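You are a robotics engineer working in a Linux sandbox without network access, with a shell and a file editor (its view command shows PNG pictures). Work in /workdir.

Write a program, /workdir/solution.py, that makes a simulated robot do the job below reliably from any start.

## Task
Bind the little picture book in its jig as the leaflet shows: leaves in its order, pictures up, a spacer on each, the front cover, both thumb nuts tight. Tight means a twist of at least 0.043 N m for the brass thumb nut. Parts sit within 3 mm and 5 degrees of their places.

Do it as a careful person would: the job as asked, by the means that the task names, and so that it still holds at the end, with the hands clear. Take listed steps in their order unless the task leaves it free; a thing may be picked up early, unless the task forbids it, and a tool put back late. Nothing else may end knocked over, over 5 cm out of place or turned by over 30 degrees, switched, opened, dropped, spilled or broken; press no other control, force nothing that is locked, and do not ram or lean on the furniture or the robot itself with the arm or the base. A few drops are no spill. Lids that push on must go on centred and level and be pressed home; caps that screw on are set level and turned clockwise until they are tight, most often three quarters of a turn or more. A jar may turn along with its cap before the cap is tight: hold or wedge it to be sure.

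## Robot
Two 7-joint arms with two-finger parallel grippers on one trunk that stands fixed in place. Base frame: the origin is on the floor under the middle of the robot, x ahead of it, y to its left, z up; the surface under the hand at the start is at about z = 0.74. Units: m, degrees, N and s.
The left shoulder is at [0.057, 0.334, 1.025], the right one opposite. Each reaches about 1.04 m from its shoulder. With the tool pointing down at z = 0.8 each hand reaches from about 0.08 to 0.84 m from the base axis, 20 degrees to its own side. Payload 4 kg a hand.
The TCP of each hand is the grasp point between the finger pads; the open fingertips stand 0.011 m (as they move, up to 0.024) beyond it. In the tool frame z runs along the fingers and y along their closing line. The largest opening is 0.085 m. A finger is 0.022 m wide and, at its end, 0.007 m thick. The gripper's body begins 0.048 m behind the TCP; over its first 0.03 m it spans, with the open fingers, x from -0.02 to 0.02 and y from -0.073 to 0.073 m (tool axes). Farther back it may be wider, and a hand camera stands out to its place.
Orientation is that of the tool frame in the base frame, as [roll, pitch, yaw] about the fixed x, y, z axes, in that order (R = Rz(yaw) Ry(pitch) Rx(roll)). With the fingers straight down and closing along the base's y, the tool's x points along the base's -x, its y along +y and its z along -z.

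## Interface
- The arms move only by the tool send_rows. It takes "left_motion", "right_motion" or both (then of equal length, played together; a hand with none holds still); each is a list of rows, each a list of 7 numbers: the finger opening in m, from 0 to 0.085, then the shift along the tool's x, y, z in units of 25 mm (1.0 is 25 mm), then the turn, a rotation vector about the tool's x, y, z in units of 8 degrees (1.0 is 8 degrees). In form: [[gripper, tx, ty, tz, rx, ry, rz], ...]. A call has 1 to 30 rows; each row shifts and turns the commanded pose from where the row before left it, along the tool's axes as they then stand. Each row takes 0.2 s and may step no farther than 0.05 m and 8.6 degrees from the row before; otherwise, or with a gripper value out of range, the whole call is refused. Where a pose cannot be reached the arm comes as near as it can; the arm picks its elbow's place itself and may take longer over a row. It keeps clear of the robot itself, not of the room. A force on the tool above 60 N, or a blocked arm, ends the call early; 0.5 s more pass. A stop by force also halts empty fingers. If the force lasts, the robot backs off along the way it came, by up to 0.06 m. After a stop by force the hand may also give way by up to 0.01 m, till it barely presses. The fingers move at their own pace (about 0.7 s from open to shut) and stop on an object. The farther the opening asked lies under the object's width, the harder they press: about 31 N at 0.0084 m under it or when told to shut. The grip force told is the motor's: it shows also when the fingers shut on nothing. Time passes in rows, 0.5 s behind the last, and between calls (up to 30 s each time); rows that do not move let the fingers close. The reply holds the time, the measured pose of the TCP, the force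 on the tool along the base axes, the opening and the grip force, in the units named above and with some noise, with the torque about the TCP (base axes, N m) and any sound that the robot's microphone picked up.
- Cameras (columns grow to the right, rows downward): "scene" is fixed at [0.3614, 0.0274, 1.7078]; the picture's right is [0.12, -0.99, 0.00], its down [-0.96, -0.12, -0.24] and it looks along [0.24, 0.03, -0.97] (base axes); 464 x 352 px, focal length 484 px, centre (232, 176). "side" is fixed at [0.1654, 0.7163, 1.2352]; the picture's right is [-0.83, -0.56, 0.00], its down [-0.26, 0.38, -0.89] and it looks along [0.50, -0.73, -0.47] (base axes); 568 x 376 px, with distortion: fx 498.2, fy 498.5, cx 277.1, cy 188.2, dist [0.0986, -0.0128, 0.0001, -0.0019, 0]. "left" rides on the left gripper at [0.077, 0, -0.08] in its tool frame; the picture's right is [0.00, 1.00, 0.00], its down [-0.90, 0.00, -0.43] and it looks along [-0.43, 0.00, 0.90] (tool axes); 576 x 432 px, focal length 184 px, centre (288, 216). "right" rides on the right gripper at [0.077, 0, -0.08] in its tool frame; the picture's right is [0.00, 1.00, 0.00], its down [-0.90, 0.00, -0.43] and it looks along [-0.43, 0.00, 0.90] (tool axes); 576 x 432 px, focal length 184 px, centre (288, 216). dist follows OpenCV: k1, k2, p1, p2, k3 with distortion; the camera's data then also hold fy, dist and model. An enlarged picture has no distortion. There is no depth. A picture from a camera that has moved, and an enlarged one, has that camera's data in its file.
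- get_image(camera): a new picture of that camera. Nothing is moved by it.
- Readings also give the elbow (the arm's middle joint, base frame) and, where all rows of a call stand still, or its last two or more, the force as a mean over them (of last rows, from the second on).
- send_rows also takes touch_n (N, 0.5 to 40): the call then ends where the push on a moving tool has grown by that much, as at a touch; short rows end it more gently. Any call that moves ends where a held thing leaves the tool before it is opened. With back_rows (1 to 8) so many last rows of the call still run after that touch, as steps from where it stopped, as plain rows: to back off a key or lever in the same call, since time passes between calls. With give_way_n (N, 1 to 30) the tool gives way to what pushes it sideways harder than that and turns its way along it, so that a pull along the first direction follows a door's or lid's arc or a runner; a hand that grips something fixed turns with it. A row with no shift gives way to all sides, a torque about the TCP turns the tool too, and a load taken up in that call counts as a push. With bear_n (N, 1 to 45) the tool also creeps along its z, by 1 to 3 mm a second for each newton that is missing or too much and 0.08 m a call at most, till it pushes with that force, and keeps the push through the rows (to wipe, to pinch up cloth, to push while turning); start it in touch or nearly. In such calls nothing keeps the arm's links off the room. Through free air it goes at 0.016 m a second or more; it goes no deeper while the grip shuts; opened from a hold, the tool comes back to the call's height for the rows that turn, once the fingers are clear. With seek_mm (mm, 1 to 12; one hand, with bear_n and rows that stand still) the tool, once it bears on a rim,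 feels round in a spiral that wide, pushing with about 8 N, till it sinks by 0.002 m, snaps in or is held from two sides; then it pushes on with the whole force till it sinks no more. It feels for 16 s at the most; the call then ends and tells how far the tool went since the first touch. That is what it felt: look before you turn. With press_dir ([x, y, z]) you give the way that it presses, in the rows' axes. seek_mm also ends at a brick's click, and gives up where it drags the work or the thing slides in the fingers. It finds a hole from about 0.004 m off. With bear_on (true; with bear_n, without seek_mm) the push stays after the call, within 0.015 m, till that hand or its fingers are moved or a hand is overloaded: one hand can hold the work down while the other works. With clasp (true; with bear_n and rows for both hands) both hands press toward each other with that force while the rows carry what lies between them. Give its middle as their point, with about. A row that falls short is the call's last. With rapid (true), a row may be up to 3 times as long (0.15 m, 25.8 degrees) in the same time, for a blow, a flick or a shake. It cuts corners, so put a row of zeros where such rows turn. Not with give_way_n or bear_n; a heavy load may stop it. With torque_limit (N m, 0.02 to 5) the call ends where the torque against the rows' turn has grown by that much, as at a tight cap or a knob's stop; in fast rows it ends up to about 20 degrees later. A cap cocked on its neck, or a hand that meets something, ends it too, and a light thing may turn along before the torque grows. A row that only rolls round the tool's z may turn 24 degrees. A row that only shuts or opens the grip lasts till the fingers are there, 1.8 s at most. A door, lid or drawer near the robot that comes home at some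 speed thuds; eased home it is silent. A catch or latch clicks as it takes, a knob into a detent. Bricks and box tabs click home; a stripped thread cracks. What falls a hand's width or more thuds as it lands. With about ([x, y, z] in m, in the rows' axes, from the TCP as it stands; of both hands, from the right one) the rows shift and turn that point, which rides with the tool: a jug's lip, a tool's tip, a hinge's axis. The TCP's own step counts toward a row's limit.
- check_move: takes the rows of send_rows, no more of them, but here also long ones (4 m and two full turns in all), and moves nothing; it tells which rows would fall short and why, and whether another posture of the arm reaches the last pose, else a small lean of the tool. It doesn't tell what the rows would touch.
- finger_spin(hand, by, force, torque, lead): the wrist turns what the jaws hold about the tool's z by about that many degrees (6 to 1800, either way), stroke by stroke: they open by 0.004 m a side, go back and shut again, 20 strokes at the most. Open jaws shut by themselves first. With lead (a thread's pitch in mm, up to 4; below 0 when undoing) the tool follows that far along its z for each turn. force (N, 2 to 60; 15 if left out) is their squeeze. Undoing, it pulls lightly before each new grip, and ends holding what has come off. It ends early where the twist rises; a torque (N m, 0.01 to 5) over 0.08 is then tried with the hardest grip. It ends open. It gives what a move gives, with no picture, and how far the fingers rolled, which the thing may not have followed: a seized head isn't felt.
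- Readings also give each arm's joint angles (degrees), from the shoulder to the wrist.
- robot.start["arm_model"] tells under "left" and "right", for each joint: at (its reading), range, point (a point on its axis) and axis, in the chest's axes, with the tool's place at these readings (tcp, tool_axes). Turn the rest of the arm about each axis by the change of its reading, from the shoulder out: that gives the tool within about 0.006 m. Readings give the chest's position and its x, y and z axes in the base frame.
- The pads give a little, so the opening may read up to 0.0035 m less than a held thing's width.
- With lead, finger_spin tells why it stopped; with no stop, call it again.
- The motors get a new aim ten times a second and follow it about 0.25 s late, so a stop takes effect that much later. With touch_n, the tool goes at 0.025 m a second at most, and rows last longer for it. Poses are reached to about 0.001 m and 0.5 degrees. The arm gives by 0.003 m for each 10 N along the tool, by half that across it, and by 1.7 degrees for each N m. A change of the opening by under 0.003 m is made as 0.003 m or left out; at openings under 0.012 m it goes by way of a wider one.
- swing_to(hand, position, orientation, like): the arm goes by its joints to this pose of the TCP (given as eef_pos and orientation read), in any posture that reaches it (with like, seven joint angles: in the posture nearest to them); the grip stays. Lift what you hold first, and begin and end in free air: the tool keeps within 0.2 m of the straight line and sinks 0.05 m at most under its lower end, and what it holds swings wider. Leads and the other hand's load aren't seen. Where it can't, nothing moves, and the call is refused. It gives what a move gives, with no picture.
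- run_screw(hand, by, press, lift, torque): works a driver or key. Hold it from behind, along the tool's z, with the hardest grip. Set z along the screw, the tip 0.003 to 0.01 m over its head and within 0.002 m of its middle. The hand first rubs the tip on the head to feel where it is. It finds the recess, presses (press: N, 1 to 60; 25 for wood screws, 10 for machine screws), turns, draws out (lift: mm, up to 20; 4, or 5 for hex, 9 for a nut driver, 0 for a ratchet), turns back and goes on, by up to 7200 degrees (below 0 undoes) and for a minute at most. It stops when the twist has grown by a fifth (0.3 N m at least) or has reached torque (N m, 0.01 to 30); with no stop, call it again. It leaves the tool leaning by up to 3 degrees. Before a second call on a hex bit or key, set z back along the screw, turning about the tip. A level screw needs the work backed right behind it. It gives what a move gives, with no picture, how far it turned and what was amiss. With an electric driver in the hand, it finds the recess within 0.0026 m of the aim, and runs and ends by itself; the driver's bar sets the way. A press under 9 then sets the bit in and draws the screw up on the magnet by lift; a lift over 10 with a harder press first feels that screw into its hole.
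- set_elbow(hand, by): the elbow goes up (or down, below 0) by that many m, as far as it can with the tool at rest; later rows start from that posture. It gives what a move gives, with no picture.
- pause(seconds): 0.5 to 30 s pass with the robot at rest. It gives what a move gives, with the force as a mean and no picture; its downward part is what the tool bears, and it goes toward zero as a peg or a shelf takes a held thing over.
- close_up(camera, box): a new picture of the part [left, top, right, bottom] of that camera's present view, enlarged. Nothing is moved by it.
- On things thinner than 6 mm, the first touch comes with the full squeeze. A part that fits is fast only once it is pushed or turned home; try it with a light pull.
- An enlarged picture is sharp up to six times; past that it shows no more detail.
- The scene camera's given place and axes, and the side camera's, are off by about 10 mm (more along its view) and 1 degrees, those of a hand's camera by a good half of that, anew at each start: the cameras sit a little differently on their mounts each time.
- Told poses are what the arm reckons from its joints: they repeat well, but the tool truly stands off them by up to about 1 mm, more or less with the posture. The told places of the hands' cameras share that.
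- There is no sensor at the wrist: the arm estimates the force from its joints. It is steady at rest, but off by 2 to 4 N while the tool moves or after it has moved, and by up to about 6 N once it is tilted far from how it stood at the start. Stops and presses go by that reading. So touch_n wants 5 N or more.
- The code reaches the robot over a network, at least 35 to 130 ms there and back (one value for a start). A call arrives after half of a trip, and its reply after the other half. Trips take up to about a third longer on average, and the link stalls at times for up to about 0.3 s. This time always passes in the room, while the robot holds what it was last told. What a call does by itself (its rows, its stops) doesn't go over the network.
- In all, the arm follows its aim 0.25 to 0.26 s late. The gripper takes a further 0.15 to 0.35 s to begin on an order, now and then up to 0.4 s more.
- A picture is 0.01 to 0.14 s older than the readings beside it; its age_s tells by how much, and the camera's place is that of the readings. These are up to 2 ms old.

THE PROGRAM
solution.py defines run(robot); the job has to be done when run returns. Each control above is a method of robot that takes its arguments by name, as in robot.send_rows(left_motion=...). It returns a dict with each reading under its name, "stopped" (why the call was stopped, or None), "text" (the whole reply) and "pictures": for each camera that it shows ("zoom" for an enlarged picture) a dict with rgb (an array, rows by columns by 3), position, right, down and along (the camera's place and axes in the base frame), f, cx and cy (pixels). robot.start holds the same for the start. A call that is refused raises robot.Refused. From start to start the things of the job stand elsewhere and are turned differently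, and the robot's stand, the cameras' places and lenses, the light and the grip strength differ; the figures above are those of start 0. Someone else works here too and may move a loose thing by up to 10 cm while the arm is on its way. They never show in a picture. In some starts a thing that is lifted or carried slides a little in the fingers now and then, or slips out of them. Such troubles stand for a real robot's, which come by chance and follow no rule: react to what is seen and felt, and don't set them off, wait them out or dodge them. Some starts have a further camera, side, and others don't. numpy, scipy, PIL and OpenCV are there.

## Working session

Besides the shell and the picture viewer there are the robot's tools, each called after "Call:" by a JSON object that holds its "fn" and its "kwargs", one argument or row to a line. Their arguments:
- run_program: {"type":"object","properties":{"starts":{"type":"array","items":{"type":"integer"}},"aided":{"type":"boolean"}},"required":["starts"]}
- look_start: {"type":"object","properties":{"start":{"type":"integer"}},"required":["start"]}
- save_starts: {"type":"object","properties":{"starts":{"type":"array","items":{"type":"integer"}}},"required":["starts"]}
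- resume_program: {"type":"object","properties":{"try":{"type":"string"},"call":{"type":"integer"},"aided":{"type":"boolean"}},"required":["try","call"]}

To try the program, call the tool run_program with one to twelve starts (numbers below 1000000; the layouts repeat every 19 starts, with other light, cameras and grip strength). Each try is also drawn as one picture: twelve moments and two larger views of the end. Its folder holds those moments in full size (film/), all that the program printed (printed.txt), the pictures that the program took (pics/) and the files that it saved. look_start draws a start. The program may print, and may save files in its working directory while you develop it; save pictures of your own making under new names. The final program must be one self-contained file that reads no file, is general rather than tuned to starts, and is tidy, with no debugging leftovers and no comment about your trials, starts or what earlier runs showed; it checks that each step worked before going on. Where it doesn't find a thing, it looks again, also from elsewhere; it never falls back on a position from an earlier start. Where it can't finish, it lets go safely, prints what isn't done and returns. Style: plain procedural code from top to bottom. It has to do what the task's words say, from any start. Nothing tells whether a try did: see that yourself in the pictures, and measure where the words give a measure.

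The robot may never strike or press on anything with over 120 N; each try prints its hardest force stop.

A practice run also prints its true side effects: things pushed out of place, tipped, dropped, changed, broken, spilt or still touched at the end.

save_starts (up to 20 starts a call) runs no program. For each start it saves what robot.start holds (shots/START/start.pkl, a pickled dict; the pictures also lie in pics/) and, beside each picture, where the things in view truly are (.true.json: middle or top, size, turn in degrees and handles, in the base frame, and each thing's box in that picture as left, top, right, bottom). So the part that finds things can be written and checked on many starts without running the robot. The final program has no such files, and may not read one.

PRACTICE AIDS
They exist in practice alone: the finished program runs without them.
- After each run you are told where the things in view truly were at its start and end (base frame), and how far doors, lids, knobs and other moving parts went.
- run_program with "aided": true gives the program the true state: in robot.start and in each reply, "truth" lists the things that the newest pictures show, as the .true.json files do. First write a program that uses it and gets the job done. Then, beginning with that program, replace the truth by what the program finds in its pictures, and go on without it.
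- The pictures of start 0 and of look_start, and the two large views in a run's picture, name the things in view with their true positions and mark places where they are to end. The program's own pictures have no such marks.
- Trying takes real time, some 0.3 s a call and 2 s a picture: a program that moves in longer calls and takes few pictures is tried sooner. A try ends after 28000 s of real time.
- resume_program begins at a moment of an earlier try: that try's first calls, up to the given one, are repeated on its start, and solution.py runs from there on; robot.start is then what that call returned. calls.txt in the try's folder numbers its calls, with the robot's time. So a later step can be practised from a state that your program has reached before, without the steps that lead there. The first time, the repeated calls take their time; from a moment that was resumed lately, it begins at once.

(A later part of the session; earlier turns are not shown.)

Call:
{"fn": "run_program", "kwargs": {
  "starts": [78,79,80,81,82,83,84,85,86,87,88,91],
  "aided": true
}}

```text
start 78: the program ran to its end; ended at 1792 s after 1187 calls; force stops 0; side effects: none; picture: runs/038_start78/film.png
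truly, at the start (base frame, m): blue picture leaf middle [0.648, 0.127, 0.756], turned 18.0 degrees; card spacer middle [0.539, 0.058, 0.755], turned -90.0 degrees; pink picture leaf middle [0.655, -0.213, 0.756], turned 4.0 degrees; card spacer middle [0.539, 0.014, 0.755], turned -90.0 degrees; green picture leaf middle [0.599, 0.28, 0.756], turned 18.0 degrees; card spacer middle [0.539, -0.03, 0.755], turned -90.0 degrees; yellow picture leaf middle [0.623, 0.204, 0.756], turned 18.0 degrees; card spacer middle [0.538, -0.074, 0.755], turned -90.0 degrees; front cover middle [0.65, -0.133, 0.756], turned 4.0 degrees; brass thumb nut middle [0.48, -0.074, 0.746], turned -90.0 degrees; brass thumb nut middle [0.649, -0.271, 0.746], turned 79.0 degrees; blue pen barrel middle [0.518, -0.423, 0.794], turned -90.0 degrees; red pen barrel middle [0.56, -0.423, 0.794], turned -90.0 degrees; purple pen barrel middle [0.602, -0.423, 0.794], turned -90.0 degrees; red pen refill middle [0.518, -0.469, 0.806], turned -90.0 degrees; black pen refill middle [0.56, -0.469, 0.806], turned -90.0 degrees
truly, at the end (base frame, m): blue picture leaf middle [0.662, -0.01, 0.764], turned -88.0 degrees; card spacer middle [0.66, 0.037, 0.778], turned -88.0 degrees; pink picture leaf middle [0.662, -0.01, 0.769], turned -88.0 degrees; card spacer middle [0.659, 0.037, 0.769], turned -88.0 degrees; green picture leaf middle [0.662, -0.01, 0.773], turned -89.0 degrees; card spacer middle [0.66, 0.037, 0.765], turned -88.0 degrees; yellow picture leaf middle [0.661, -0.01, 0.777], turned -89.0 degrees; card spacer middle [0.66, 0.037, 0.774], turned -89.0 degrees; front cover middle [0.661, -0.011, 0.782], turned -89.0 degrees; brass thumb nut middle [0.64, 0.037, 0.79], turned 110.0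 degrees; brass thumb nut middle [0.68, 0.037, 0.79], turned 16.0 degrees; blue pen barrel middle [0.518, -0.423, 0.794], turned -90.0 degrees; red pen refill middle [0.518, -0.469, 0.806], turned -90.0 degrees; red pen barrel middle [0.56, -0.423, 0.794], turned -90.0 degrees; blue tape gun middle [0.479, 0.489, 0.769], turned 10.0 degrees; black pen refill middle [0.56, -0.469, 0.806], turned -90.0 degrees
#378 Setback: the left hand was stopped: the held thing left the tool (harness)
#438 Setback: the right hand was stopped: the held thing left the tool (harness)
#487 Setback: the thumb nut cannot be made out in the fingers
#606 Setback: the right hand was stopped: the held thing left the tool (harness)
#811 Setback: the left hand was stopped: the held thing left the tool (harness)
#950 Setback: the left hand was stopped: the held thing left the tool (harness)
#1052 Setback: the thumb nut cannot be made out in the fingers
#1186 The book is bound and both thumb nuts are tight.

start 79: the program ran to its end; ended at 1477 s after 1002 calls; force stops 0; side effects: none; picture: runs/038_start79/film.png
truly, at the start (base frame, m): blue picture leaf middle [0.641, 0.069, 0.756], turned 9.0 degrees; card spacer middle [0.525, -0.011, 0.755], turned -97.0 degrees; pink picture leaf middle [0.711, -0.302, 0.756], turned -34.0 degrees; card spacer middle [0.52, -0.055, 0.755], turned -97.0 degrees; green picture leaf middle [0.615, 0.227, 0.756], turned 9.0 degrees; card spacer middle [0.515, -0.098, 0.755], turned -97.0 degrees; yellow picture leaf middle [0.628, 0.148, 0.756], turned 9.0 degrees; card spacer middle [0.51, -0.142, 0.755], turned -97.0 degrees; front cover middle [0.756, -0.236, 0.756], turned -34.0 degrees; brass thumb nut middle [0.603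, -0.26, 0.746], turned 69.0 degrees; brass thumb nut middle [0.539, -0.206, 0.746], turned 82.0 degrees; long leaf rest middle [0.628, 0.148, 0.747], turned -81.0 degrees; blue tape gun middle [0.479, 0.439, 0.769], turned 10.0 degrees; spacer rest middle [0.517, -0.076, 0.747], turned -97.0 degrees; binding leaflet middle [0.828, 0.067, 0.873], turned -93.0 degrees; blue pen barrel middle [0.518, -0.473, 0.794], turned -90.0 degrees
truly, at the end (base frame, m): blue picture leaf middle [0.661, -0.06, 0.764], turned -89.0 degrees; card spacer middle [0.66, -0.013, 0.769], turned -89.0 degrees; pink picture leaf middle [0.661, -0.059, 0.769], turned -88.0 degrees; card spacer middle [0.659, -0.013, 0.765], turned -89.0 degrees; green picture leaf middle [0.661, -0.06, 0.773], turned -89.0 degrees; card spacer middle [0.66, -0.013, 0.774], turned 91.0 degrees; yellow picture leaf middle [0.661, -0.059, 0.777], turned -89.0 degrees; card spacer middle [0.66, -0.013, 0.778], turned -89.0 degrees; front cover middle [0.66, -0.059, 0.782], turned -89.0 degrees; brass thumb nut middle [0.68, -0.012, 0.79], turned 134.0 degrees; brass thumb nut middle [0.64, -0.012, 0.79], turned -79.0 degrees; blue pen barrel middle [0.518, -0.473, 0.794], turned -90.0 degrees; blue tape gun middle [0.479, 0.439, 0.769], turned 10.0 degrees; red pen refill middle [0.518, -0.519, 0.806], turned -90.0 degrees; red pen barrel middle [0.56, -0.473, 0.794], turned -90.0 degrees; black pen refill middle [0.56, -0.519, 0.806], turned -90.0 degrees
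#269 Setback: the right hand was stopped: the held thing left the tool (harness)
#352 Setback: the left hand was stopped: the held thing left the tool (harness)
#500 Setback: the right hand was stopped: the held thing left the tool (harness)
#607 Setback: the right hand was stopped: the held thing left the tool (harness)
#653 Setback: the thumb nut cannot be made out in the fingers
#795 Setback: the right hand was stopped: the held thing left the tool (harness)
#851 Setback: the right hand was stopped: the held thing left the tool (harness)
#1001 The book is bound and both thumb nuts are tight.

start 80: the program ran to its end; ended at 1617 s after 1082 calls; force stops 0; side effects: none; picture: runs/038_start80/film.png
truly, at the start (base frame, m): blue picture leaf middle [0.605, 0.03, 0.756], turned -5.0 degrees; card spacer middle [0.518, -0.071, 0.755], turned -79.0 degrees; pink picture leaf middle [0.642, -0.378, 0.756], turned -8.0 degrees; card spacer middle [0.527, -0.114, 0.755], turned -79.0 degrees; green picture leaf middle [0.62, 0.189, 0.756], turned -5.0 degrees; card spacer middle [0.535, -0.157, 0.755], turned -79.0 degrees; yellow picture leaf middle [0.613, 0.109, 0.756], turned -5.0 degrees; card spacer middle [0.543, -0.2, 0.755], turned -79.0 degrees; front cover middle [0.653, -0.299, 0.756], turned -8.0 degrees; brass thumb nut middle [0.556, -0.244, 0.746], turned 89.0 degrees; brass thumb nut middle [0.489, -0.267, 0.746], turned 109.0 degrees; blue pen barrel middle [0.518, -0.523, 0.794], turned -90.0 degrees; red pen barrel middle [0.56, -0.523, 0.794], turned -90.0 degrees; red pen refill middle [0.518, -0.569, 0.806], turned -90.0 degrees; purple pen barrel middle [0.602, -0.523, 0.794], turned -90.0 degrees; black pen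 refill middle [0.56, -0.569, 0.806], turned -90.0 degrees
truly, at the end (base frame, m): blue picture leaf middle [0.662, -0.111, 0.764], turned -89.0 degrees; card spacer middle [0.661, -0.064, 0.765], turned -89.0 degrees; pink picture leaf middle [0.662, -0.111, 0.769], turned -90.0 degrees; card spacer middle [0.661, -0.064, 0.774], turned -89.0 degrees; green picture leaf middle [0.662, -0.11, 0.773], turned -89.0 degrees; card spacer middle [0.66, -0.064, 0.769], turned -90.0 degrees; yellow picture leaf middle [0.663, -0.11, 0.777], turned -89.0 degrees; card spacer middle [0.661, -0.064, 0.778], turned -89.0 degrees; front cover middle [0.662, -0.11, 0.782], turned -89.0 degrees; brass thumb nut middle [0.681, -0.063, 0.79], turned -150.0 degrees; brass thumb nut middle [0.641, -0.063, 0.79], turned -137.0 degrees; blue tape gun middle [0.479, 0.389, 0.769], turned 10.0 degrees; blue pen barrel middle [0.518, -0.523, 0.794], turned -90.0 degrees; red pen refill middle [0.518, -0.569, 0.806], turned -90.0 degrees; red pen barrel middle [0.56, -0.523, 0.794], turned -90.0 degrees; brown carton right bottom flap middle [0.36, 0.605, 0.744], turned to -0.0 degrees (shut 90.0, open 0.0)
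truly, parts that move: brown carton right bottom flap turns from 90 (shut) to 0 (open) degrees: -0 at the start, -0 to -0 on the way, -0 at the end
#222 Setback: the left hand was stopped: the held thing left the tool (harness)
#412 Setback: the right hand was stopped: the held thing left the tool (harness)
#547 Setback: the right hand was stopped: the held thing left the tool (harness)
#594 Setback: the thumb nut cannot be made out in the fingers
#646 Setback: the right hand falls short of its aim
#782 Setback: the right hand was stopped: the held thing left the tool (harness)
#863 Setback: the right hand falls short of its aim
#866 Setback: the right hand falls short of its aim
#927 Setback: the right hand was stopped: the held thing left the tool (harness)
#1081 The book is bound and both thumb nuts are tight.

start 81: the program ran to its end; ended at 551 s after 492 calls; force stops 0; side effects: none; picture: runs/038_start81/film.png
truly, at the start (base frame, m): blue picture leaf middle [0.534, 0.142, 0.756], turned -4.0 degrees; card spacer middle [0.46, 0.027, 0.755], turned -69.0 degrees; pink picture leaf middle [0.6, -0.249, 0.756], turned -3.0 degrees; card spacer middle [0.476, -0.014, 0.755], turned -69.0 degrees; green picture leaf middle [0.545, 0.302, 0.756], turned -4.0 degrees; card spacer middle [0.493, -0.055, 0.755], turned -69.0 degrees; yellow picture leaf middle [0.539, 0.222, 0.756], turned -4.0 degrees; card spacer middle [0.509, -0.096, 0.755], turned -69.0 degrees; front cover middle [0.605, -0.17, 0.756], turned -3.0 degrees; brass thumb nut middle [0.488, -0.18, 0.746], turned 87.0 degrees; brass thumb nut middle [0.49, -0.268, 0.746], turned -156.0 degrees; short leaf rest middle [0.602, -0.21, 0.747], turned -93.0 degrees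; long leaf rest middle [0.539, 0.222, 0.747], turned -94.0 degrees; red pen barrel middle [0.51, -0.423, 0.794], turned -90.0 degrees; blue pen barrel middle [0.468, -0.423, 0.794], turned -90.0 degrees; purple pen barrel middle [0.552, -0.423, 0.794], turned -90.0 degrees
truly, at the end (base frame, m): blue picture leaf middle [0.61, -0.01, 0.764], turned -90.0 degrees; card spacer middle [0.61, 0.037, 0.778], turned -90.0 degrees; pink picture leaf middle [0.609, -0.011, 0.769], turned -91.0 degrees; card spacer middle [0.61, 0.037, 0.769], turned -90.0 degrees; green picture leaf middle [0.61, -0.01, 0.773], turned -90.0 degrees; card spacer middle [0.61, 0.036, 0.765], turned -90.0 degrees; yellow picture leaf middle [0.608, -0.01, 0.777], turned -92.0 degrees; card spacer middle [0.61, 0.036, 0.774], turned -90.0 degrees; front cover middle [0.61, -0.01, 0.782], turned -90.0 degrees; brass thumb nut middle [0.488, -0.18, 0.746], turned 87.0 degrees; brass thumb nut middle [0.495, -0.255, 0.747], turned 100.0 degrees; blue pen barrel middle [0.468, -0.423, 0.794], turned -90.0 degrees; red pen refill middle [0.468, -0.469, 0.806], turned -90.0 degrees; red pen barrel middle [0.51, -0.423, 0.794], turned -90.0 degrees; black pen refill middle [0.51, -0.469, 0.806], turned -90.0 degrees; blue tape gun middle [0.429, 0.489, 0.769], turned 10.0 degrees
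#306 Setback: the left hand was stopped: the held thing left the tool (harness)
#338 Setback: the right hand was stopped: the held thing left the tool (harness)
#425 Setback: the right hand was stopped: the held thing left the tool (harness)
#478 Setback: the right hand falls short of its aim
#481 Setback: the right hand falls short of its aim
#483 Not finished: the thumb nuts (row 1 steps farther than a row can; nothing moved).
#488 Setback: the right hand falls short of its aim

start 82: the program crashed; ended at 551 s after 469 calls; force stops 0; side effects: mini nut1 is still touched; picture: runs/038_start82/film.png
truly, at the start (base frame, m): blue picture leaf middle [0.609, 0.178, 0.756], turned -2.0 degrees; card spacer middle [0.461, 0.072, 0.755], turned -83.0 degrees; pink picture leaf middle [0.596, -0.197, 0.756], turned 3.0 degrees; card spacer middle [0.466, 0.028, 0.755], turned -83.0 degrees; green picture leaf middle [0.614, 0.338, 0.756], turned -2.0 degrees; card spacer middle [0.472, -0.015, 0.755], turned -83.0 degrees; yellow picture leaf middle [0.612, 0.258, 0.756], turned -2.0 degrees; card spacer middle [0.478, -0.059, 0.755], turned -83.0 degrees; front cover middle [0.593, -0.117, 0.756], turned 3.0 degrees; brass thumb nut middle [0.473, -0.124, 0.746], turned 81.0 degrees; brass thumb nut middle [0.424, -0.156, 0.746], turned 84.0 degrees; long leaf rest middle [0.612, 0.258, 0.747], turned -92.0 degrees; spacer rest middle [0.469, 0.007, 0.747], turned -83.0 degrees; short leaf rest middle [0.594, -0.157, 0.747], turned -87.0 degrees; back cover middle [0.61, 0.04, 0.775], turned -90.0 degrees; binding jig middle [0.61, 0.04, 0.751], turned -90.0 degrees
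truly, at the end (base frame, m): blue picture leaf middle [0.611, 0.04, 0.764], turned -89.0 degrees; card spacer middle [0.61, 0.087, 0.778], turned -90.0 degrees; pink picture leaf middle [0.609, 0.04, 0.769], turned -90.0 degrees; card spacer middle [0.61, 0.087, 0.774], turned -90.0 degrees; green picture leaf middle [0.61, 0.041, 0.773], turned -90.0 degrees; card spacer middle [0.61, 0.087, 0.769], turned -91.0 degrees; yellow picture leaf middle [0.61, 0.04, 0.777], turned -90.0 degrees; card spacer middle [0.61, 0.087, 0.765], turned -90.0 degrees; front cover middle [0.61, 0.039, 0.782], turned -90.0 degrees; brass thumb nut middle [0.473, -0.124, 0.746], turned 81.0 degrees; brass thumb nut middle [0.432, -0.146, 0.795], turned 19.0 degrees; spacer rest middle [0.469, 0.008, 0.747], turned -83.0 degrees; short leaf rest middle [0.594, -0.157, 0.747], turned -87.0 degrees; blue pen barrel middle [0.468, -0.373, 0.794], turned -90.0 degrees; red pen barrel middle [0.51, -0.373, 0.794], turned -90.0 degrees; purple pen barrel middle [0.552, -0.373, 0.794], turned -90.0 degrees
 follow
    return _f2(hand,poses,**o)
  File "solution.py", line 1660, in follow
    s=_follow(hand,poses,**o); r=S.reading; _sound()
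  File "solution.py", line 208, in follow
    S.reading = S.robot.send_rows(**{hand + "_motion": rows}, **options)
                ~~~~~~~~~~~~~~~~~^^^^^^^^^^^^^^^^^^^^^^^^^^^^^^^^^^^^^^^
           ~~~~~~~~~~~~^^
Refused: row 1 steps farther than a row can; nothing moved

During handling of the above exception, another exception occurred:

Traceback (most recent call last):
  File "solution.py", line 975, in let_go
    put_back()
    ~~~~~~~~^^
  File "solution.py", line 964, in put_back
    travel(hand, shift(z=0.015) @ goal)
    ~~~~~~^^^^^^^^^^^^^^^^^^^^^^^^^^^^^
  File "solution.py", line 260, in travel
    move(hand, stop)
    ~~~~^^^^^^^^^^^^
  File "solution.py", line 230, in move
    raise Setback(f"the {hand} hand falls short of its aim")
<run_path>.Setback: the right hand falls short of its aim

During handling of the above exception, another exception occurred:

Traceback (most recent call last):
  File "solution.py", line 1616, in run
    let_go()
    ~~~~~~^^
  File "solution.py", line 1680, in g
    r=f(*a,**k)
  File "solution.py", line 979, in let_go
    creep(hand, shift(z=TABLE - tool(hand)[2, 3]) @ S.aim[hand])
    ~~~~~^^^^^^^^^^^^^^^^^^^^^^^^^^^^^^^^^^^^^^^^^^^^^^^^^^^^^^^
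  File "solution.py", line 1680, in g
    r=f(*a,**k)
  File "solution.py", line 239, in creep
    follow(hand, [tool(hand)])
    ~~~~~~^^^^^^^^^^^^^^^^^^^^
  File "solution.py", line 1736, in follow
    return _f2(hand,poses,**o)
  File "solution.py", line 1660, in follow
    s=_follow(hand,poses,**o); r=S.reading; _sound()
  File "solution.py", line 208, in follow
    S.reading = S.robot.send_rows(**{hand + "_motion": rows}, **options)
                ~~~~~~~~~~~~~~~~~^^^^^^^^^^^^^^^^^^^^^^^^^^^^^^^^^^^^^^^
Refused: row 1 steps farther than a row can; nothing moved

start 83: the program ran to its end; ended at 1692 s after 1128 calls; force stops 0; side effects: none; picture: runs/038_start83/film.png
truly, at the start (base frame, m): blue picture leaf middle [0.598, 0.086, 0.756], turned 8.0 degrees; card spacer middle [0.455, -0.03, 0.755], turned -70.0 degrees; pink picture leaf middle [0.598, -0.322, 0.756], turned -20.0 degrees; card spacer middle [0.47, -0.071, 0.755], turned -70.0 degrees; green picture leaf middle [0.575, 0.244, 0.756], turned 8.0 degrees; card spacer middle [0.485, -0.113, 0.755], turned -70.0 degrees; yellow picture leaf middle [0.586, 0.165, 0.756], turned 8.0 degrees; card spacer middle [0.5, -0.154, 0.755], turned -70.0 degrees; front cover middle [0.625, -0.247, 0.756], turned -20.0 degrees; brass thumb nut middle [0.449, -0.218, 0.746], turned 83.0 degrees; brass thumb nut middle [0.505, -0.288, 0.746], turned 84.0 degrees; blue pen barrel middle [0.468, -0.473, 0.794], turned -90.0 degrees; short leaf rest middle [0.611, -0.284, 0.747], turned -110.0 degrees; red pen barrel middle [0.51, -0.473, 0.794], turned -90.0 degrees; purple pen barrel middle [0.552, -0.473, 0.794], turned -90.0 degrees; spacer rest middle [0.477, -0.092,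 0.747], turned -70.0 degrees
truly, at the end (base frame, m): blue picture leaf middle [0.61, -0.059, 0.764], turned -90.0 degrees; card spacer middle [0.61, -0.012, 0.765], turned -90.0 degrees; pink picture leaf middle [0.61, -0.059, 0.769], turned -90.0 degrees; card spacer middle [0.61, -0.012, 0.769], turned -89.0 degrees; green picture leaf middle [0.611, -0.059, 0.773], turned -89.0 degrees; card spacer middle [0.61, -0.012, 0.774], turned -89.0 degrees; yellow picture leaf middle [0.611, -0.059, 0.777], turned -89.0 degrees; card spacer middle [0.61, -0.012, 0.778], turned -89.0 degrees; front cover middle [0.611, -0.059, 0.782], turned -89.0 degrees; brass thumb nut middle [0.63, -0.012, 0.79], turned 148.0 degrees; brass thumb nut middle [0.59, -0.012, 0.79], turned -36.0 degrees; blue pen barrel middle [0.468, -0.473, 0.794], turned -90.0 degrees; blue tape gun middle [0.429, 0.439, 0.769], turned 10.0 degrees; red pen refill middle [0.468, -0.519, 0.806], turned -90.0 degrees; red pen barrel middle [0.51, -0.473, 0.794], turned -90.0 degrees; black pen refill middle [0.51, -0.519, 0.806], turned -90.0 degrees
#132 Setback: the left hand was stopped: the held thing left the tool (harness)
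#284 Setback: the right hand was stopped: the held thing left the tool (harness)
#335 Setback: the left hand was stopped: the held thing left the tool (harness)
#492 Setback: the right hand was stopped: the held thing left the tool (harness)
#538 Setback: the thumb nut cannot be made out in the fingers
#603 Setback: the right hand was stopped: the held thing left the tool (harness)
#651 Setback: the right hand falls short of its aim
#654 Setback: the right hand falls short of its aim
#793 Setback: the right hand was stopped: the held thing left the tool (harness)
#876 Setback: the fingers missed the thumb nut
#971 Setback: the right hand was stopped: the held thing left the tool (harness)
#1127 The book is bound and both thumb nuts are tight.

start 84: the program ran to its end; ended at 1688 s after 1060 calls; force stops 0; side effects: none; picture: runs/038_start84/film.png
truly, at the start (base frame, m): blue picture leaf middle [0.582, 0.134, 0.756], turned -11.0 degrees; card spacer middle [0.482, 0.05, 0.755], turned -104.0 degrees; pink picture leaf middle [0.606, -0.253, 0.756], turned 7.0 degrees; card spacer middle [0.471, 0.008, 0.755], turned -104.0 degrees; green picture leaf middle [0.612, 0.292, 0.756], turned -11.0 degrees; card spacer middle [0.461, -0.035, 0.755], turned -104.0 degrees; yellow picture leaf middle [0.597, 0.213, 0.756], turned -11.0 degrees; card spacer middle [0.45, -0.078, 0.755], turned -104.0 degrees; front cover middle [0.596, -0.173, 0.756], turned 7.0 degrees; brass thumb nut middle [0.49, -0.18, 0.746], turned 89.0 degrees; brass thumb nut middle [0.5, -0.244, 0.746], turned 118.0 degrees; long leaf rest middle [0.597, 0.213, 0.747], turned -101.0 degrees; back cover middle [0.61, -0.01, 0.775], turned -90.0 degrees;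 spacer rest middle [0.466, -0.014, 0.747], turned -104.0 degrees; binding jig middle [0.61, -0.01, 0.751], turned -90.0 degrees; binding leaflet middle [0.779, -0.01, 0.873], turned -90.0 degrees
truly, at the end (base frame, m): blue picture leaf middle [0.611, -0.011, 0.764], turned -89.0 degrees; card spacer middle [0.61, 0.036, 0.774], turned -90.0 degrees; pink picture leaf middle [0.611, -0.011, 0.769], turned -89.0 degrees; card spacer middle [0.61, 0.036, 0.765], turned -89.0 degrees; green picture leaf middle [0.611, -0.01, 0.773], turned -89.0 degrees; card spacer middle [0.609, 0.036, 0.769], turned -89.0 degrees; yellow picture leaf middle [0.611, -0.011, 0.777], turned -89.0 degrees; card spacer middle [0.61, 0.036, 0.778], turned -89.0 degrees; front cover middle [0.61, -0.011, 0.782], turned -89.0 degrees; brass thumb nut middle [0.63, 0.037, 0.79], turned -80.0 degrees; brass thumb nut middle [0.59, 0.037, 0.79], turned -140.0 degrees; blue pen barrel middle [0.468, -0.423, 0.794], turned -90.0 degrees; red pen refill middle [0.468, -0.469, 0.806], turned -90.0 degrees; red pen barrel middle [0.51, -0.423, 0.794], turned -90.0 degrees; black pen refill middle [0.51, -0.469, 0.806], turned -90.0 degrees; blue tape gun middle [0.429, 0.489, 0.769], turned 10.0 degrees
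#345 Setback: the right hand was stopped: the held thing left the tool (harness)
#441 Setback: the right hand was stopped: the held thing left the tool (harness)
#536 Setback: the right hand falls short of its aim
#684 Setback: the right hand was stopped: the held thing left the tool (harness)
#764 Setback: the fingers missed the thumb nut
#892 Setback: the right hand was stopped: the held thing left the tool (harness)
#1059 The book is bound and both thumb nuts are tight.

start 85: the program ran to its end; ended at 1887 s after 1212 calls; force stops 0; side effects: none; picture: runs/038_start85/film.png
truly, at the start (base frame, m): blue picture leaf middle [0.499, 0.136, 0.756], turned 3.0 degrees; card spacer middle [0.488, 0.062, 0.755], turned -89.0 degrees; pink picture leaf middle [0.593, -0.268, 0.756], turned 0.0 degrees; card spacer middle [0.489, 0.018, 0.755], turned -89.0 degrees; green picture leaf middle [0.492, 0.296, 0.756], turned 3.0 degrees; card spacer middle [0.49, -0.026, 0.755], turned -89.0 degrees; yellow picture leaf middle [0.495, 0.216, 0.756], turned 3.0 degrees; card spacer middle [0.491, -0.07, 0.755], turned -89.0 degrees; front cover middle [0.593, -0.188, 0.756], turned 0.0 degrees; brass thumb nut middle [0.465, -0.15, 0.746], turned 108.0 degrees; brass thumb nut middle [0.433, -0.083, 0.746], turned 139.0 degrees; long leaf rest middle [0.495, 0.216, 0.747], turned -87.0 degrees; short leaf rest middle [0.593, -0.228, 0.747], turned -90.0 degrees; red pen barrel middle [0.51, -0.423, 0.794], turned -90.0 degrees; blue pen barrel middle [0.468, -0.423, 0.794], turned -90.0 degrees; purple pen barrel middle [0.552, -0.423, 0.794], turned -90.0 degrees
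truly, at the end (base frame, m): blue picture leaf middle [0.61, -0.01, 0.764], turned -91.0 degrees; card spacer middle [0.61, 0.037, 0.778], turned -90.0 degrees; pink picture leaf middle [0.61, -0.01, 0.769], turned -90.0 degrees; card spacer middle [0.61, 0.037, 0.769], turned -90.0 degrees; green picture leaf middle [0.61, -0.01, 0.773], turned -90.0 degrees; card spacer middle [0.61, 0.037, 0.765], turned -90.0 degrees; yellow picture leaf middle [0.61, -0.01, 0.777], turned -90.0 degrees; card spacer middle [0.61, 0.037, 0.774], turned -90.0 degrees; front cover middle [0.61, -0.01, 0.782], turned -90.0 degrees; brass thumb nut middle [0.63, 0.037, 0.79], turned 150.0 degrees; brass thumb nut middle [0.59, 0.037, 0.79], turned -57.0 degrees; blue pen barrel middle [0.468, -0.423, 0.794], turned -90.0 degrees; red pen refill middle [0.468, -0.469, 0.806], turned -90.0 degrees; red pen barrel middle [0.51, -0.423, 0.794], turned -90.0 degrees; black pen refill middle [0.51, -0.469, 0.806], turned -90.0 degrees; blue tape gun middle [0.429, 0.489, 0.769], turned 10.0 degrees
#166 Setback: the left hand was stopped: the held thing left the tool (harness)
#425 Setback: the right hand was stopped: the held thing left the tool (harness)
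#538 Setback: the right hand falls short of its aim
#541 Setback: the right hand falls short of its aim
#606 Setback: the right hand was stopped: the held thing left the tool (harness)
#786 Setback: the left hand was stopped: the held thing left the tool (harness)
#831 Setback: the fingers missed the thumb nut
#884 Setback: the right hand falls short of its aim
#887 Setback: the right hand falls short of its aim
#984 Setback: the right hand falls short of its aim
#987 Setback: the right hand falls short of its aim
#1051 Setback: the left hand was stopped: the held thing left the tool (harness)
#1211 The book is bound and both thumb nuts are tight.

start 86: the program ran to its end; ended at 3115 s after 2469 calls; force stops 0; side effects: none; picture: runs/038_start86/film.png
truly, at the start (base frame, m): blue picture leaf middle [0.7, 0.075, 0.756], turned 5.0 degrees; card spacer middle [0.583, 0.058, 0.755], turned -93.0 degrees; pink picture leaf middle [0.702, -0.286, 0.756], turned -2.0 degrees; card spacer middle [0.58, 0.014, 0.755], turned -93.0 degrees; green picture leaf middle [0.686, 0.235, 0.756], turned 5.0 degrees; card spacer middle [0.578, -0.03, 0.755], turned -93.0 degrees; yellow picture leaf middle [0.693, 0.155, 0.756], turned 5.0 degrees; card spacer middle [0.575, -0.074, 0.755], turned -93.0 degrees; front cover middle [0.705, -0.206, 0.756], turned -2.0 degrees; brass thumb nut middle [0.556, -0.116, 0.746], turned -55.0 degrees; brass thumb nut middle [0.572, -0.169, 0.746], turned 90.0 degrees; blue pen barrel middle [0.568, -0.473, 0.794], turned -90.0 degrees; long leaf rest middle [0.693, 0.155, 0.747], turned -85.0 degrees; spacer rest middle [0.579, -0.008, 0.747], turned -93.0 degrees; red pen barrel middle [0.61, -0.473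, 0.794], turned -90.0 degrees; red pen refill middle [0.568, -0.519, 0.806], turned -90.0 degrees
truly, at the end (base frame, m): blue picture leaf middle [0.71, -0.06, 0.764], turned -91.0 degrees; card spacer middle [0.711, -0.014, 0.778], turned -91.0 degrees; pink picture leaf middle [0.71, -0.06, 0.769], turned -91.0 degrees; card spacer middle [0.711, -0.014, 0.769], turned -91.0 degrees; green picture leaf middle [0.71, -0.06, 0.773], turned -91.0 degrees; card spacer middle [0.711, -0.014, 0.765], turned -91.0 degrees; yellow picture leaf middle [0.71, -0.061, 0.777], turned -91.0 degrees; card spacer middle [0.711, -0.014, 0.774], turned -91.0 degrees; front cover middle [0.71, -0.06, 0.782], turned -91.0 degrees; brass thumb nut middle [0.731, -0.014, 0.79], turned -173.0 degrees; brass thumb nut middle [0.75, 0.024, 0.746], turned -132.0 degrees; blue pen barrel middle [0.568, -0.473, 0.794], turned -90.0 degrees; blue tape gun middle [0.529, 0.439, 0.769], turned 10.0 degrees; red pen refill middle [0.568, -0.519, 0.806], turned -90.0 degrees; red pen barrel middle [0.61, -0.473, 0.794], turned -90.0 degrees; black pen refill middle [0.61, -0.519, 0.806], turned -90.0 degrees
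#211 Setback: the right hand was stopped: the held thing left the tool (harness)
#344 Setback: the left hand was stopped: the held thing left the tool (harness)
#388 Setback: the yellow leaf cannot be made out in the fingers
#658 Setback: the right hand was stopped: the held thing left the tool (harness)
#864 Setback: the right hand was stopped: the held thing left the tool (harness)
#966 Setback: the thumb nut cannot be made out in the fingers
#1071 Setback: the thumb nut does not go on the post
#1178 Setback: the thumb nut does not go on the post
#1488 Setback: there is no room for the fingers beside the thumb nut
#1776 Setback: the thumb nut will not stand up
#1858 Setback: there is no room for the fingers beside the thumb nut
#1936 Setback: there is no room for the fingers beside the thumb nut
#2014 Setback: there is no room for the fingers beside the thumb nut
#2199 Setback: the fingers cannot get down beside the thumb nut
#2256 Setback: the fingers cannot get down beside the thumb nut
#2313 Setback: the fingers cannot get down beside the thumb nut
#2371 Setback: the fingers cannot get down beside the thumb nut
#2429 Setback: the fingers cannot get down beside the thumb nut
#2468 Not finished: the thumb nuts (a thumb nut could not be screwed on).

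start 87: the program ran to its end; ended at 1662 s after 1105 calls; force stops 0; side effects: none; picture: runs/038_start87/film.png
truly, at the start (base frame, m): blue picture leaf middle [0.627, 0.176, 0.756], turned 1.0 degrees; card spacer middle [0.494, 0.114, 0.755], turned -88.0 degrees; pink picture leaf middle [0.627, -0.223, 0.756], turned -5.0 degrees; card spacer middle [0.495, 0.07, 0.755], turned -88.0 degrees; green picture leaf middle [0.625, 0.336, 0.756], turned 1.0 degrees; card spacer middle [0.497, 0.026, 0.755], turned -88.0 degrees; yellow picture leaf middle [0.626, 0.256, 0.756], turned 1.0 degrees; card spacer middle [0.498, -0.018, 0.755], turned -88.0 degrees; front cover middle [0.634, -0.144, 0.756], turned -5.0 degrees; brass thumb nut middle [0.574, 0.01, 0.746], turned 115.0 degrees; brass thumb nut middle [0.516, -0.113, 0.746], turned 90.0 degrees; long leaf rest middle [0.626, 0.256, 0.747], turned -89.0 degrees; spacer rest middle [0.496, 0.048, 0.747], turned -88.0 degrees; back cover middle [0.66, 0.04, 0.775], turned -90.0 degrees; blue tape gun middle [0.479, 0.539, 0.769], turned 10.0 degrees; binding jig middle [0.66, 0.04, 0.751], turned -90.0 degrees
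truly, at the end (base frame, m): blue picture leaf middle [0.663, 0.041, 0.764], turned -88.0 degrees; card spacer middle [0.661, 0.088, 0.774], turned -89.0 degrees; pink picture leaf middle [0.662, 0.041, 0.769], turned -89.0 degrees; card spacer middle [0.661, 0.088, 0.778], turned -89.0 degrees; green picture leaf middle [0.662, 0.041, 0.773], turned -89.0 degrees; card spacer middle [0.661, 0.088, 0.769], turned -89.0 degrees; yellow picture leaf middle [0.662, 0.041, 0.777], turned -89.0 degrees; card spacer middle [0.661, 0.088, 0.765], turned -88.0 degrees; front cover middle [0.662, 0.041, 0.782], turned -89.0 degrees; brass thumb nut middle [0.681, 0.088, 0.79], turned -119.0 degrees; brass thumb nut middle [0.641, 0.088, 0.79], turned 0.0 degrees; red pen refill middle [0.518, -0.419, 0.806], turned -90.0 degrees; blue pen barrel middle [0.518, -0.373, 0.794], turned -90.0 degrees; black pen refill middle [0.56, -0.419, 0.806], turned -90.0 degrees; red pen barrel middle [0.56, -0.373, 0.794], turned -90.0 degrees; blue tape gun middle [0.479, 0.539, 0.769], turned 10.0 degrees
#133 Setback: the left hand was stopped: the held thing left the tool (harness)
#167 Setback: the left hand was stopped: stopped in row 2 (left hand): the held thing left the tool; the commanded pose is now the meas
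#247 Setback: the left hand was stopped: the held thing left the tool (harness)
#500 Setback: the left hand was stopped: the held thing left the tool (harness)
#598 Setback: the left hand was stopped: the held thing left the tool (harness)
#703 Setback: the left hand was stopped: the held thing left the tool (harness)
#871 Setback: the left hand was stopped: the held thing left the tool (harness)
#930 Setback: the left hand was stopped: the held thing left the tool (harness)
#976 Setback: the thumb nut cannot be made out in the fingers
#1104 The book is bound and both thumb nuts are tight.

start 88: the program ran to its end; ended at 1587 s after 1040 calls; force stops 0; side effects: none; picture: runs/038_start88/film.png
truly, at the start (base frame, m): blue picture leaf middle [0.646, 0.043, 0.756], turned 2.0 degrees; card spacer middle [0.528, 0.005, 0.755], turned -98.0 degrees; pink picture leaf middle [0.655, -0.33, 0.756], turned 0.0 degrees; card spacer middle [0.522, -0.039, 0.755], turned -98.0 degrees; green picture leaf middle [0.64, 0.203, 0.756], turned 2.0 degrees; card spacer middle [0.516, -0.083, 0.755], turned -98.0 degrees; yellow picture leaf middle [0.643, 0.123, 0.756], turned 2.0 degrees; card spacer middle [0.51, -0.126, 0.755], turned -98.0 degrees; front cover middle [0.655, -0.25, 0.756], turned 0.0 degrees; brass thumb nut middle [0.57, -0.183, 0.746], turned 96.0 degrees; brass thumb nut middle [0.481, -0.203, 0.746], turned -125.0 degrees; blue pen barrel middle [0.518, -0.523, 0.794], turned -90.0 degrees; red pen barrel middle [0.56, -0.523, 0.794], turned -90.0 degrees; purple pen barrel middle [0.602, -0.523, 0.794], turned -90.0 degrees; red pen refill middle [0.518, -0.569, 0.806], turned -90.0 degrees; black pen barrel middle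 [0.644, -0.523, 0.794], turned -90.0 degrees
truly, at the end (base frame, m): blue picture leaf middle [0.66, -0.109, 0.764], turned -89.0 degrees; card spacer middle [0.659, -0.062, 0.769], turned -90.0 degrees; pink picture leaf middle [0.66, -0.109, 0.769], turned -90.0 degrees; card spacer middle [0.659, -0.062, 0.765], turned -89.0 degrees; green picture leaf middle [0.659, -0.109, 0.773], turned -90.0 degrees; card spacer middle [0.66, -0.062, 0.774], turned 90.0 degrees; yellow picture leaf middle [0.66, -0.109, 0.777], turned -90.0 degrees; card spacer middle [0.66, -0.062, 0.778], turned -90.0 degrees; front cover middle [0.66, -0.109, 0.782], turned -90.0 degrees; brass thumb nut middle [0.639, -0.062, 0.79], turned -8.0 degrees; brass thumb nut middle [0.679, -0.062, 0.79], turned -161.0 degrees; blue tape gun middle [0.479, 0.389, 0.769], turned 10.0 degrees; blue pen barrel middle [0.518, -0.523, 0.794], turned -90.0 degrees; red pen refill middle [0.518, -0.569, 0.806], turned -90.0 degrees; red pen barrel middle [0.56, -0.523, 0.794], turned -90.0 degrees; brown carton right bottom flap middle [0.36, 0.605, 0.744], turned to -0.0 degrees (shut 90.0, open 0.0)
truly, parts that move: brown carton right bottom flap turns from 90 (shut) to 0 (open) degrees: -0 at the start, -0 to -0 on the way, -0 at the end
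#289 Setback: the left hand was stopped: the held thing left the tool (harness)
#316 Setback: the right hand was stopped: the held thing left the tool (harness)
#469 Setback: the right hand was stopped: the held thing left the tool (harness)
#522 Setback: the right hand falls short of its aim
#528 Setback: the right hand falls short of its aim
#590 Setback: the right hand was stopped: the held thing left the tool (harness)
#760 Setback: the right hand was stopped: the held thing left the tool (harness)
#882 Setback: the right hand was stopped: the held thing left the tool (harness)
#1039 The book is bound and both thumb nuts are tight.

start 91: the program ran to its end; ended at 3045 s after 3382 calls; force stops 0; side effects: none; picture: runs/038_start91/film.png
truly, at the start (base frame, m): blue picture leaf middle [0.678, 0.086, 0.756], turned -11.0 degrees; card spacer middle [0.651, -0.002, 0.755], turned -88.0 degrees; pink picture leaf middle [0.754, -0.283, 0.756], turned 10.0 degrees; card spacer middle [0.653, -0.046, 0.755], turned -88.0 degrees; green picture leaf middle [0.71, 0.243, 0.756], turned -11.0 degrees; card spacer middle [0.654, -0.09, 0.755], turned -88.0 degrees; yellow picture leaf middle [0.694, 0.164, 0.756], turned -11.0 degrees; card spacer middle [0.656, -0.134, 0.755], turned -88.0 degrees; front cover middle [0.74, -0.204, 0.756], turned 10.0 degrees; brass thumb nut middle [0.592, -0.13, 0.746], turned -169.0 degrees; brass thumb nut middle [0.638, -0.241, 0.746], turned 115.0 degrees; long leaf rest middle [0.694, 0.164, 0.747], turned -101.0 degrees; blue pen barrel middle [0.618, -0.473, 0.794], turned -90.0 degrees; red pen barrel middle [0.66, -0.473, 0.794], turned -90.0 degrees; red pen refill middle [0.618, -0.519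, 0.806], turned -90.0 degrees; black pen refill middle [0.66, -0.519, 0.806], turned -90.0 degrees
truly, at the end (base frame, m): blue picture leaf middle [0.76, -0.06, 0.764], turned -91.0 degrees; card spacer middle [0.76, -0.013, 0.769], turned -90.0 degrees; pink picture leaf middle [0.76, -0.06, 0.769], turned -90.0 degrees; card spacer middle [0.76, -0.013, 0.765], turned -91.0 degrees; green picture leaf middle [0.759, -0.06, 0.773], turned -91.0 degrees; card spacer middle [0.761, -0.013, 0.774], turned -91.0 degrees; yellow picture leaf middle [0.76, -0.06, 0.777], turned -91.0 degrees; card spacer middle [0.761, -0.013, 0.778], turned -91.0 degrees; front cover middle [0.76, -0.06, 0.782], turned -91.0 degrees; brass thumb nut middle [0.636, -0.12, 0.753], turned -137.0 degrees; brass thumb nut middle [0.78, -0.014, 0.79], turned 175.0 degrees; blue pen barrel middle [0.618, -0.473, 0.794], turned -90.0 degrees; blue tape gun middle [0.579, 0.439, 0.769], turned 10.0 degrees; red pen refill middle [0.618, -0.519, 0.806], turned -90.0 degrees; red pen barrel middle [0.66, -0.473, 0.794], turned -90.0 degrees; brown carton right bottom flap middle [0.46, 0.655, 0.744], turned to -0.0 degrees (shut 90.0, open 0.0)
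truly, parts that move: brown carton right bottom flap turns from 90 (shut) to 0 (open) degrees: -0 at the start, -0 to -0 on the way, -0 at the end
#156 Setback: the right hand was stopped: the held thing left the tool (harness)
#446 Setback: the right hand was stopped: the held thing left the tool (harness)
#533 Setback: the right hand was stopped: the held thing left the tool (harness)
#659 Setback: the right hand was stopped: the held thing left the tool (harness)
#720 Setback: there is no room for the fingers beside the thumb nut
#787 Setback: the thumb nut cannot be made out in the fingers
#1048 Setback: the right hand was stopped: the held thing left the tool (harness)
#1104 Setback: the right hand was stopped: the held thing left the tool (harness)
#1280 Setback: the thumb nut is nowhere to be seen
#1454 Setback: the thumb nut is nowhere to be seen
#1629 Setback: the thumb nut is nowhere to be seen
#1802 Setback: the thumb nut is nowhere to be seen
#1978 Setback: the thumb nut is nowhere to be seen
#2154 Setback: the thumb nut is nowhere to be seen
#2327 Setback: the thumb nut is nowhere to be seen
#2502 Setback: the thumb nut is nowhere to be seen
#2685 Setback: the thumb nut is nowhere to be seen
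#2857 Setback: the thumb nut is nowhere to be seen
#3033 Setback: the thumb nut is nowhere to be seen
#3209 Setback: the thumb nut is nowhere to be seen
#3380 Setback: the thumb nut is nowhere to be seen
#3383 Not finished: the thumb nuts (a thumb nut could not be screwed on).
```

```bash
cd /workdir; sh() { awk -v a=$2 -v b=$3 '{n=substr($2,2)+0} n>=a && n<=b' runs/038_start$1/log.txt | cut -c1-175; echo; }; sh 81 467 483; sh 80 640 650 | grep -v fit; sh 85 533 543 | grep -v fit;  sh 88 517 530 | grep -v fit
```

```text
 506.8 #467   mv r 1 (441.2 -107.2 801.4|179.8 25.3 -162.9) err [-0.03  1.15 -0.21] F [2.1, -2.3, 1.4] w 0.0204 0.0  
 506.8 #467 TAKE fetch_home nut right (444.2 -107.4 752.1|180.0 -0.0 0.0) grip (-2.9 0.9 -14.5|-0.0 -25.0 162.7) w 13.6
 507.6 #468   mv r 1 (442.1 -108.0 789.3|179.8 25.3 -162.9) err [0.87 0.35 0.69] F [1.9, -2.4, 1.2] w 0.0204 0.1  
 508.7 #469   mv r 3 (441.1 -107.8 781.2|179.8 25.3 -162.9) err [-0.13  0.55  0.59] F [1.6, -2.2, 1.8] w 0.0204 0.2  
 510.3 #470   mv r 5 (441.3 -108.2 766.3|179.8 25.3 -162.9) err [-0.04  0.64  0.22] F [1.1, -2.1, 1.7] w 0.0204 0.1 {'touch_n': 6} 
 511.6 #471   mv r 2 (441.3 -108.3 766.5|180.0 24.9 -162.8) err [-0.03  0.47  0.4 ] F [1.6, -1.8, 2.2] w 0.0141 18.1  
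 512.8 #472   mv r 3 (441.8 -108.4 787.1|180.0 24.9 -162.8) err [0.47 0.33 0.96] F [1.0, -1.3, 1.2] w 0.0141 18.1  
 512.8 #473 fit169 in_hand nut q 0.86 n 25 (442.8 -108.1 772.6|179.9 0.0 0.0) d (-1.7 0.7 0.0|-0.0 -0.0 0.0)
 513.9 #474   mv r 2 (441.3 -108.6 829.6|180.0 24.9 -162.9) err [-0.08  0.09  1.17] F [2.0, -1.6, 0.9] w 0.0141 18.1  
 526.0 #476   mv r 34 (471.7 -256.5 827.6|-179.7 -37.4 14.4) err [ 0.6  12.38  0.81] F [1.0, -2.1, 0.5] w 0.0141 18.2  
 526.8 #477   mv r 3 (472.5 -257.8 827.7|-179.9 -37.7 13.6) err [ 1.4  11.08  0.91] F [1.2, -2.6, 0.6] w 0.0141 18.1  
 527.5 #478   mv r 3 (474.2 -257.6 827.9|-179.9 -37.7 12.6) err [ 3.1  11.28  1.11] F [0.9, -2.7, 0.7] w 0.0141 17.8  
 527.5 #478 PRINT Setback: the right hand falls short of its aim
 527.5 #478 STATE e478
 528.4 #479   mv r 3 (474.5 -258.1 827.5|180.0 -38.2 11.8) err [ 3.4  10.78  0.71] F [1.0, -2.7, 0.8] w 0.0141 18.0  
 529.1 #480   mv r 3 (475.9 -259.5 828.5|180.0 -38.2 10.8) err [4.8  9.38 1.71] F [0.8, -2.4, 1.3] w 0.0141 18.2  
 529.9 #481   mv r 2 (476.9 -259.6 828.6|180.0 -38.2 10.3) err [5.8  9.28 1.81] F [0.5, -2.6, 1.1] w 0.0141 18.0  
 529.9 #481 PRINT Setback: the right hand falls short of its aim
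 533.0 #482   mv r 30 (479.4 -259.3 793.1|180.0 -38.2 10.3) err [ 2.5  0.3 53.1] F [1.8, -2.4, 0.4] w 0.0141 18.0 {'touch_n': 6} 
 533.0 #483 PRINT Not finished: the thumb nuts (row 1 steps farther than a row can; nothing moved).
 533.0 #483 STATE e483

 722.0 #641   mv r 1 (603.7 -131.3 873.9|180.0 0.1 20.1) err [-0.36 -0.3  -0.  ] F [0.9, 1.0, -0.7] w 0.0851 0.1  
 722.8 #642   mv r 1 (603.7 -131.3 873.8|180.0 0.1 20.1) err [-0.33 -0.27 -0.1 ] F [0.8, 1.1, -0.7] w 0.0851 0.0  
 722.8 #643 PLAN nut ('right', 50, 0, [45, 90, 0, 135, -45, -90])
 725.3 #644   mv r 14 (577.3 -183.5 850.9|-179.9 -0.2 -30.4) err [29.82 60.97 25.26] F [1.6, 0.6, -0.7] w 0.0265 0.0  
 726.1 #645   mv r 8 (577.4 -183.3 851.3|-179.9 -0.1 -30.3) err [29.92 61.17 25.66] F [1.5, 0.5, -0.5] w 0.0265 0.1  
 727.0 #646   mv r 8 (577.4 -183.3 851.2|-179.9 -0.1 -30.3) err [29.92 61.17 25.56] F [1.4, 0.6, -0.6] w 0.0265 0.1  
 727.0 #646 PRINT Setback: the right hand falls short of its aim
 727.0 #646 STATE e646
 729.3 #648   mv r 4 (576.0 -185.0 913.5|-179.9 -0.1 -30.3) err [ -1.4   -1.7  -20.18] F [0.6, 1.9, -0.8] w 0.0265 0.1  
 730.2 #649   mv r 1 (575.6 -184.5 933.0|-179.9 -0.1 -29.8) err [-1.8  -1.2  -0.68] F [-0.1, 1.8, -1.1] w 0.0265 0.1  
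 733.3 #650   mv r 12 (359.8 -401.2 1008.9|180.0 -0.6 50.3) err [-0.2 -1.2 -1.1] F [-1.4, 1.7, -0.3] w 0.0265 0.0  

 619.7 #533   mv r 3 (460.5 -149.0 786.6|179.8 25.1 149.1) err [ 0.2   0.37 -0.01] F [1.2, 0.7, -0.1] w 0.014 16.3  
 621.1 #535   mv r 2 (460.5 -149.6 828.8|179.8 25.1 149.0) err [ 0.18 -0.27 -0.24] F [1.4, -0.3, -0.7] w 0.014 16.8  
 627.5 #536   mv r 24 (452.0 -159.3 827.3|-179.8 -40.5 33.9) err [1.25 0.51 0.51] F [1.9, 0.7, 0.7] w 0.014 16.8  
 628.6 #537   mv r 1 (452.1 -159.1 826.2|-179.9 -40.7 33.6) err [ 1.35  0.71 -0.59] F [1.6, 0.8, 0.4] w 0.014 16.7  
 629.5 #538   mv r 1 (453.1 -158.9 827.5|-179.9 -40.7 33.1) err [2.35 0.91 0.71] F [1.8, -0.2, -0.3] w 0.014 16.6  
 629.5 #538 PRINT Setback: the right hand falls short of its aim
 629.5 #538 STATE e538
 630.4 #539   mv r 1 (454.4 -159.1 827.2|-179.9 -40.7 32.6) err [3.65 0.71 0.41] F [1.1, -0.1, -0.5] w 0.014 16.5  
 631.2 #540   mv r 1 (455.1 -158.9 827.0|-179.9 -40.7 32.6) err [4.35 0.91 0.21] F [1.0, 0.0, -0.5] w 0.014 16.5  
 632.0 #541   mv r 1 (454.6 -158.7 826.9|-179.7 -41.4 32.0) err [3.85 1.11 0.11] F [1.2, 0.2, 0.2] w 0.014 15.9  
 632.0 #541 PRINT Setback: the right hand falls short of its aim
 637.3 #542   mv r 29 (456.3 -158.8 765.4|180.0 -41.4 32.3) err [ 1.7 -0.1 25.4] F [1.9, -0.5, 1.4] w 0.014 16.1 {'touch_n': 6} stopped in row 23 (right hand): the force on th
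 637.3 #542 NUTZ (468.2 -151.1 747.2|0.0 23.5 32.5)
 639.0 #543   mv r 2 (456.3 -158.8 765.4|180.0 -41.4 32.2) err [0. 0. 0.] F [2.3, -0.5, 0.4] w 0.0204 0.0  

 594.8 #517   mv r 3 (588.5 -162.3 787.2|-179.9 24.8 163.2) err [ 0.35 -0.51  0.74] F [2.6, 1.3, -2.5] w 0.0141 19.2  
 596.2 #519   mv r 2 (588.1 -161.7 830.0|-179.9 24.8 163.2) err [-0.09  0.14  0.5 ] F [1.0, -0.5, -2.4] w 0.0141 19.1  
 602.7 #520   mv r 26 (470.0 -212.2 826.9|180.0 -41.7 32.5) err [2.83 0.61 0.11] F [0.3, -1.5, -3.2] w 0.0141 19.3  
 603.6 #521   mv r 1 (470.3 -212.1 827.4|-180.0 -41.8 32.0) err [3.13 0.71 0.61] F [2.1, -1.2, -1.1] w 0.0141 18.7  
 604.5 #522   mv r 1 (470.5 -212.5 827.9|-180.0 -41.8 32.0) err [3.33 0.31 1.11] F [1.4, -1.3, -2.4] w 0.0141 18.9  
 604.5 #522 PRINT Setback: the right hand falls short of its aim
 604.5 #522 STATE e522
 605.4 #523   mv r 1 (470.2 -212.0 827.9|180.0 -41.7 31.6) err [3.03 0.81 1.11] F [-0.1, -1.3, -3.1] w 0.0141 19.1  
 606.2 #524   mv r 1 (469.7 -213.1 826.9|-179.8 -42.2 31.4) err [ 2.53 -0.29  0.11] F [0.9, -1.0, -3.7] w 0.0141 18.9  
 607.1 #525   mv r 1 (470.0 -213.0 827.5|180.0 -42.3 31.4) err [ 2.83 -0.19  0.71] F [1.0, -2.4, -2.0] w 0.0141 18.8  
 608.6 #526   mv r 2 (470.6 -213.1 781.7|-179.7 -41.7 31.1) err [ 3.43 -0.29  0.33] F [1.4, -2.5, -2.0] w 0.0141 18.8  
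 609.4 #527   mv r 1 (470.9 -213.3 782.0|-179.7 -41.7 31.1) err [ 3.73 -0.49  0.63] F [1.6, -2.5, -1.9] w 0.0141 19.2  
 610.3 #528   mv r 1 (470.8 -213.2 782.0|-179.7 -41.7 31.1) err [ 3.63 -0.39  0.63] F [1.5, -2.5, -1.8] w 0.0141 19.4  
 610.3 #528 PRINT Setback: the right hand falls short of its aim
 612.6 #529   mv r 15 (471.5 -212.7 765.7|-179.6 -42.5 30.7) err [ 0.7  0.5 25.7] F [0.7, -1.4, -1.1] w 0.0141 18.8 {'touch_n': 6} stopped in row 8 (right hand): the force on 
 612.6 #529 NUTZ (482.8 -205.6 744.0|0.3 22.7 31.0)
 614.1 #530   mv r 2 (471.8 -212.7 765.8|-179.7 -42.0 30.7) err [0.3 0.  0.1] F [0.8, -3.0, -1.6] w 0.0201 0.0  
```

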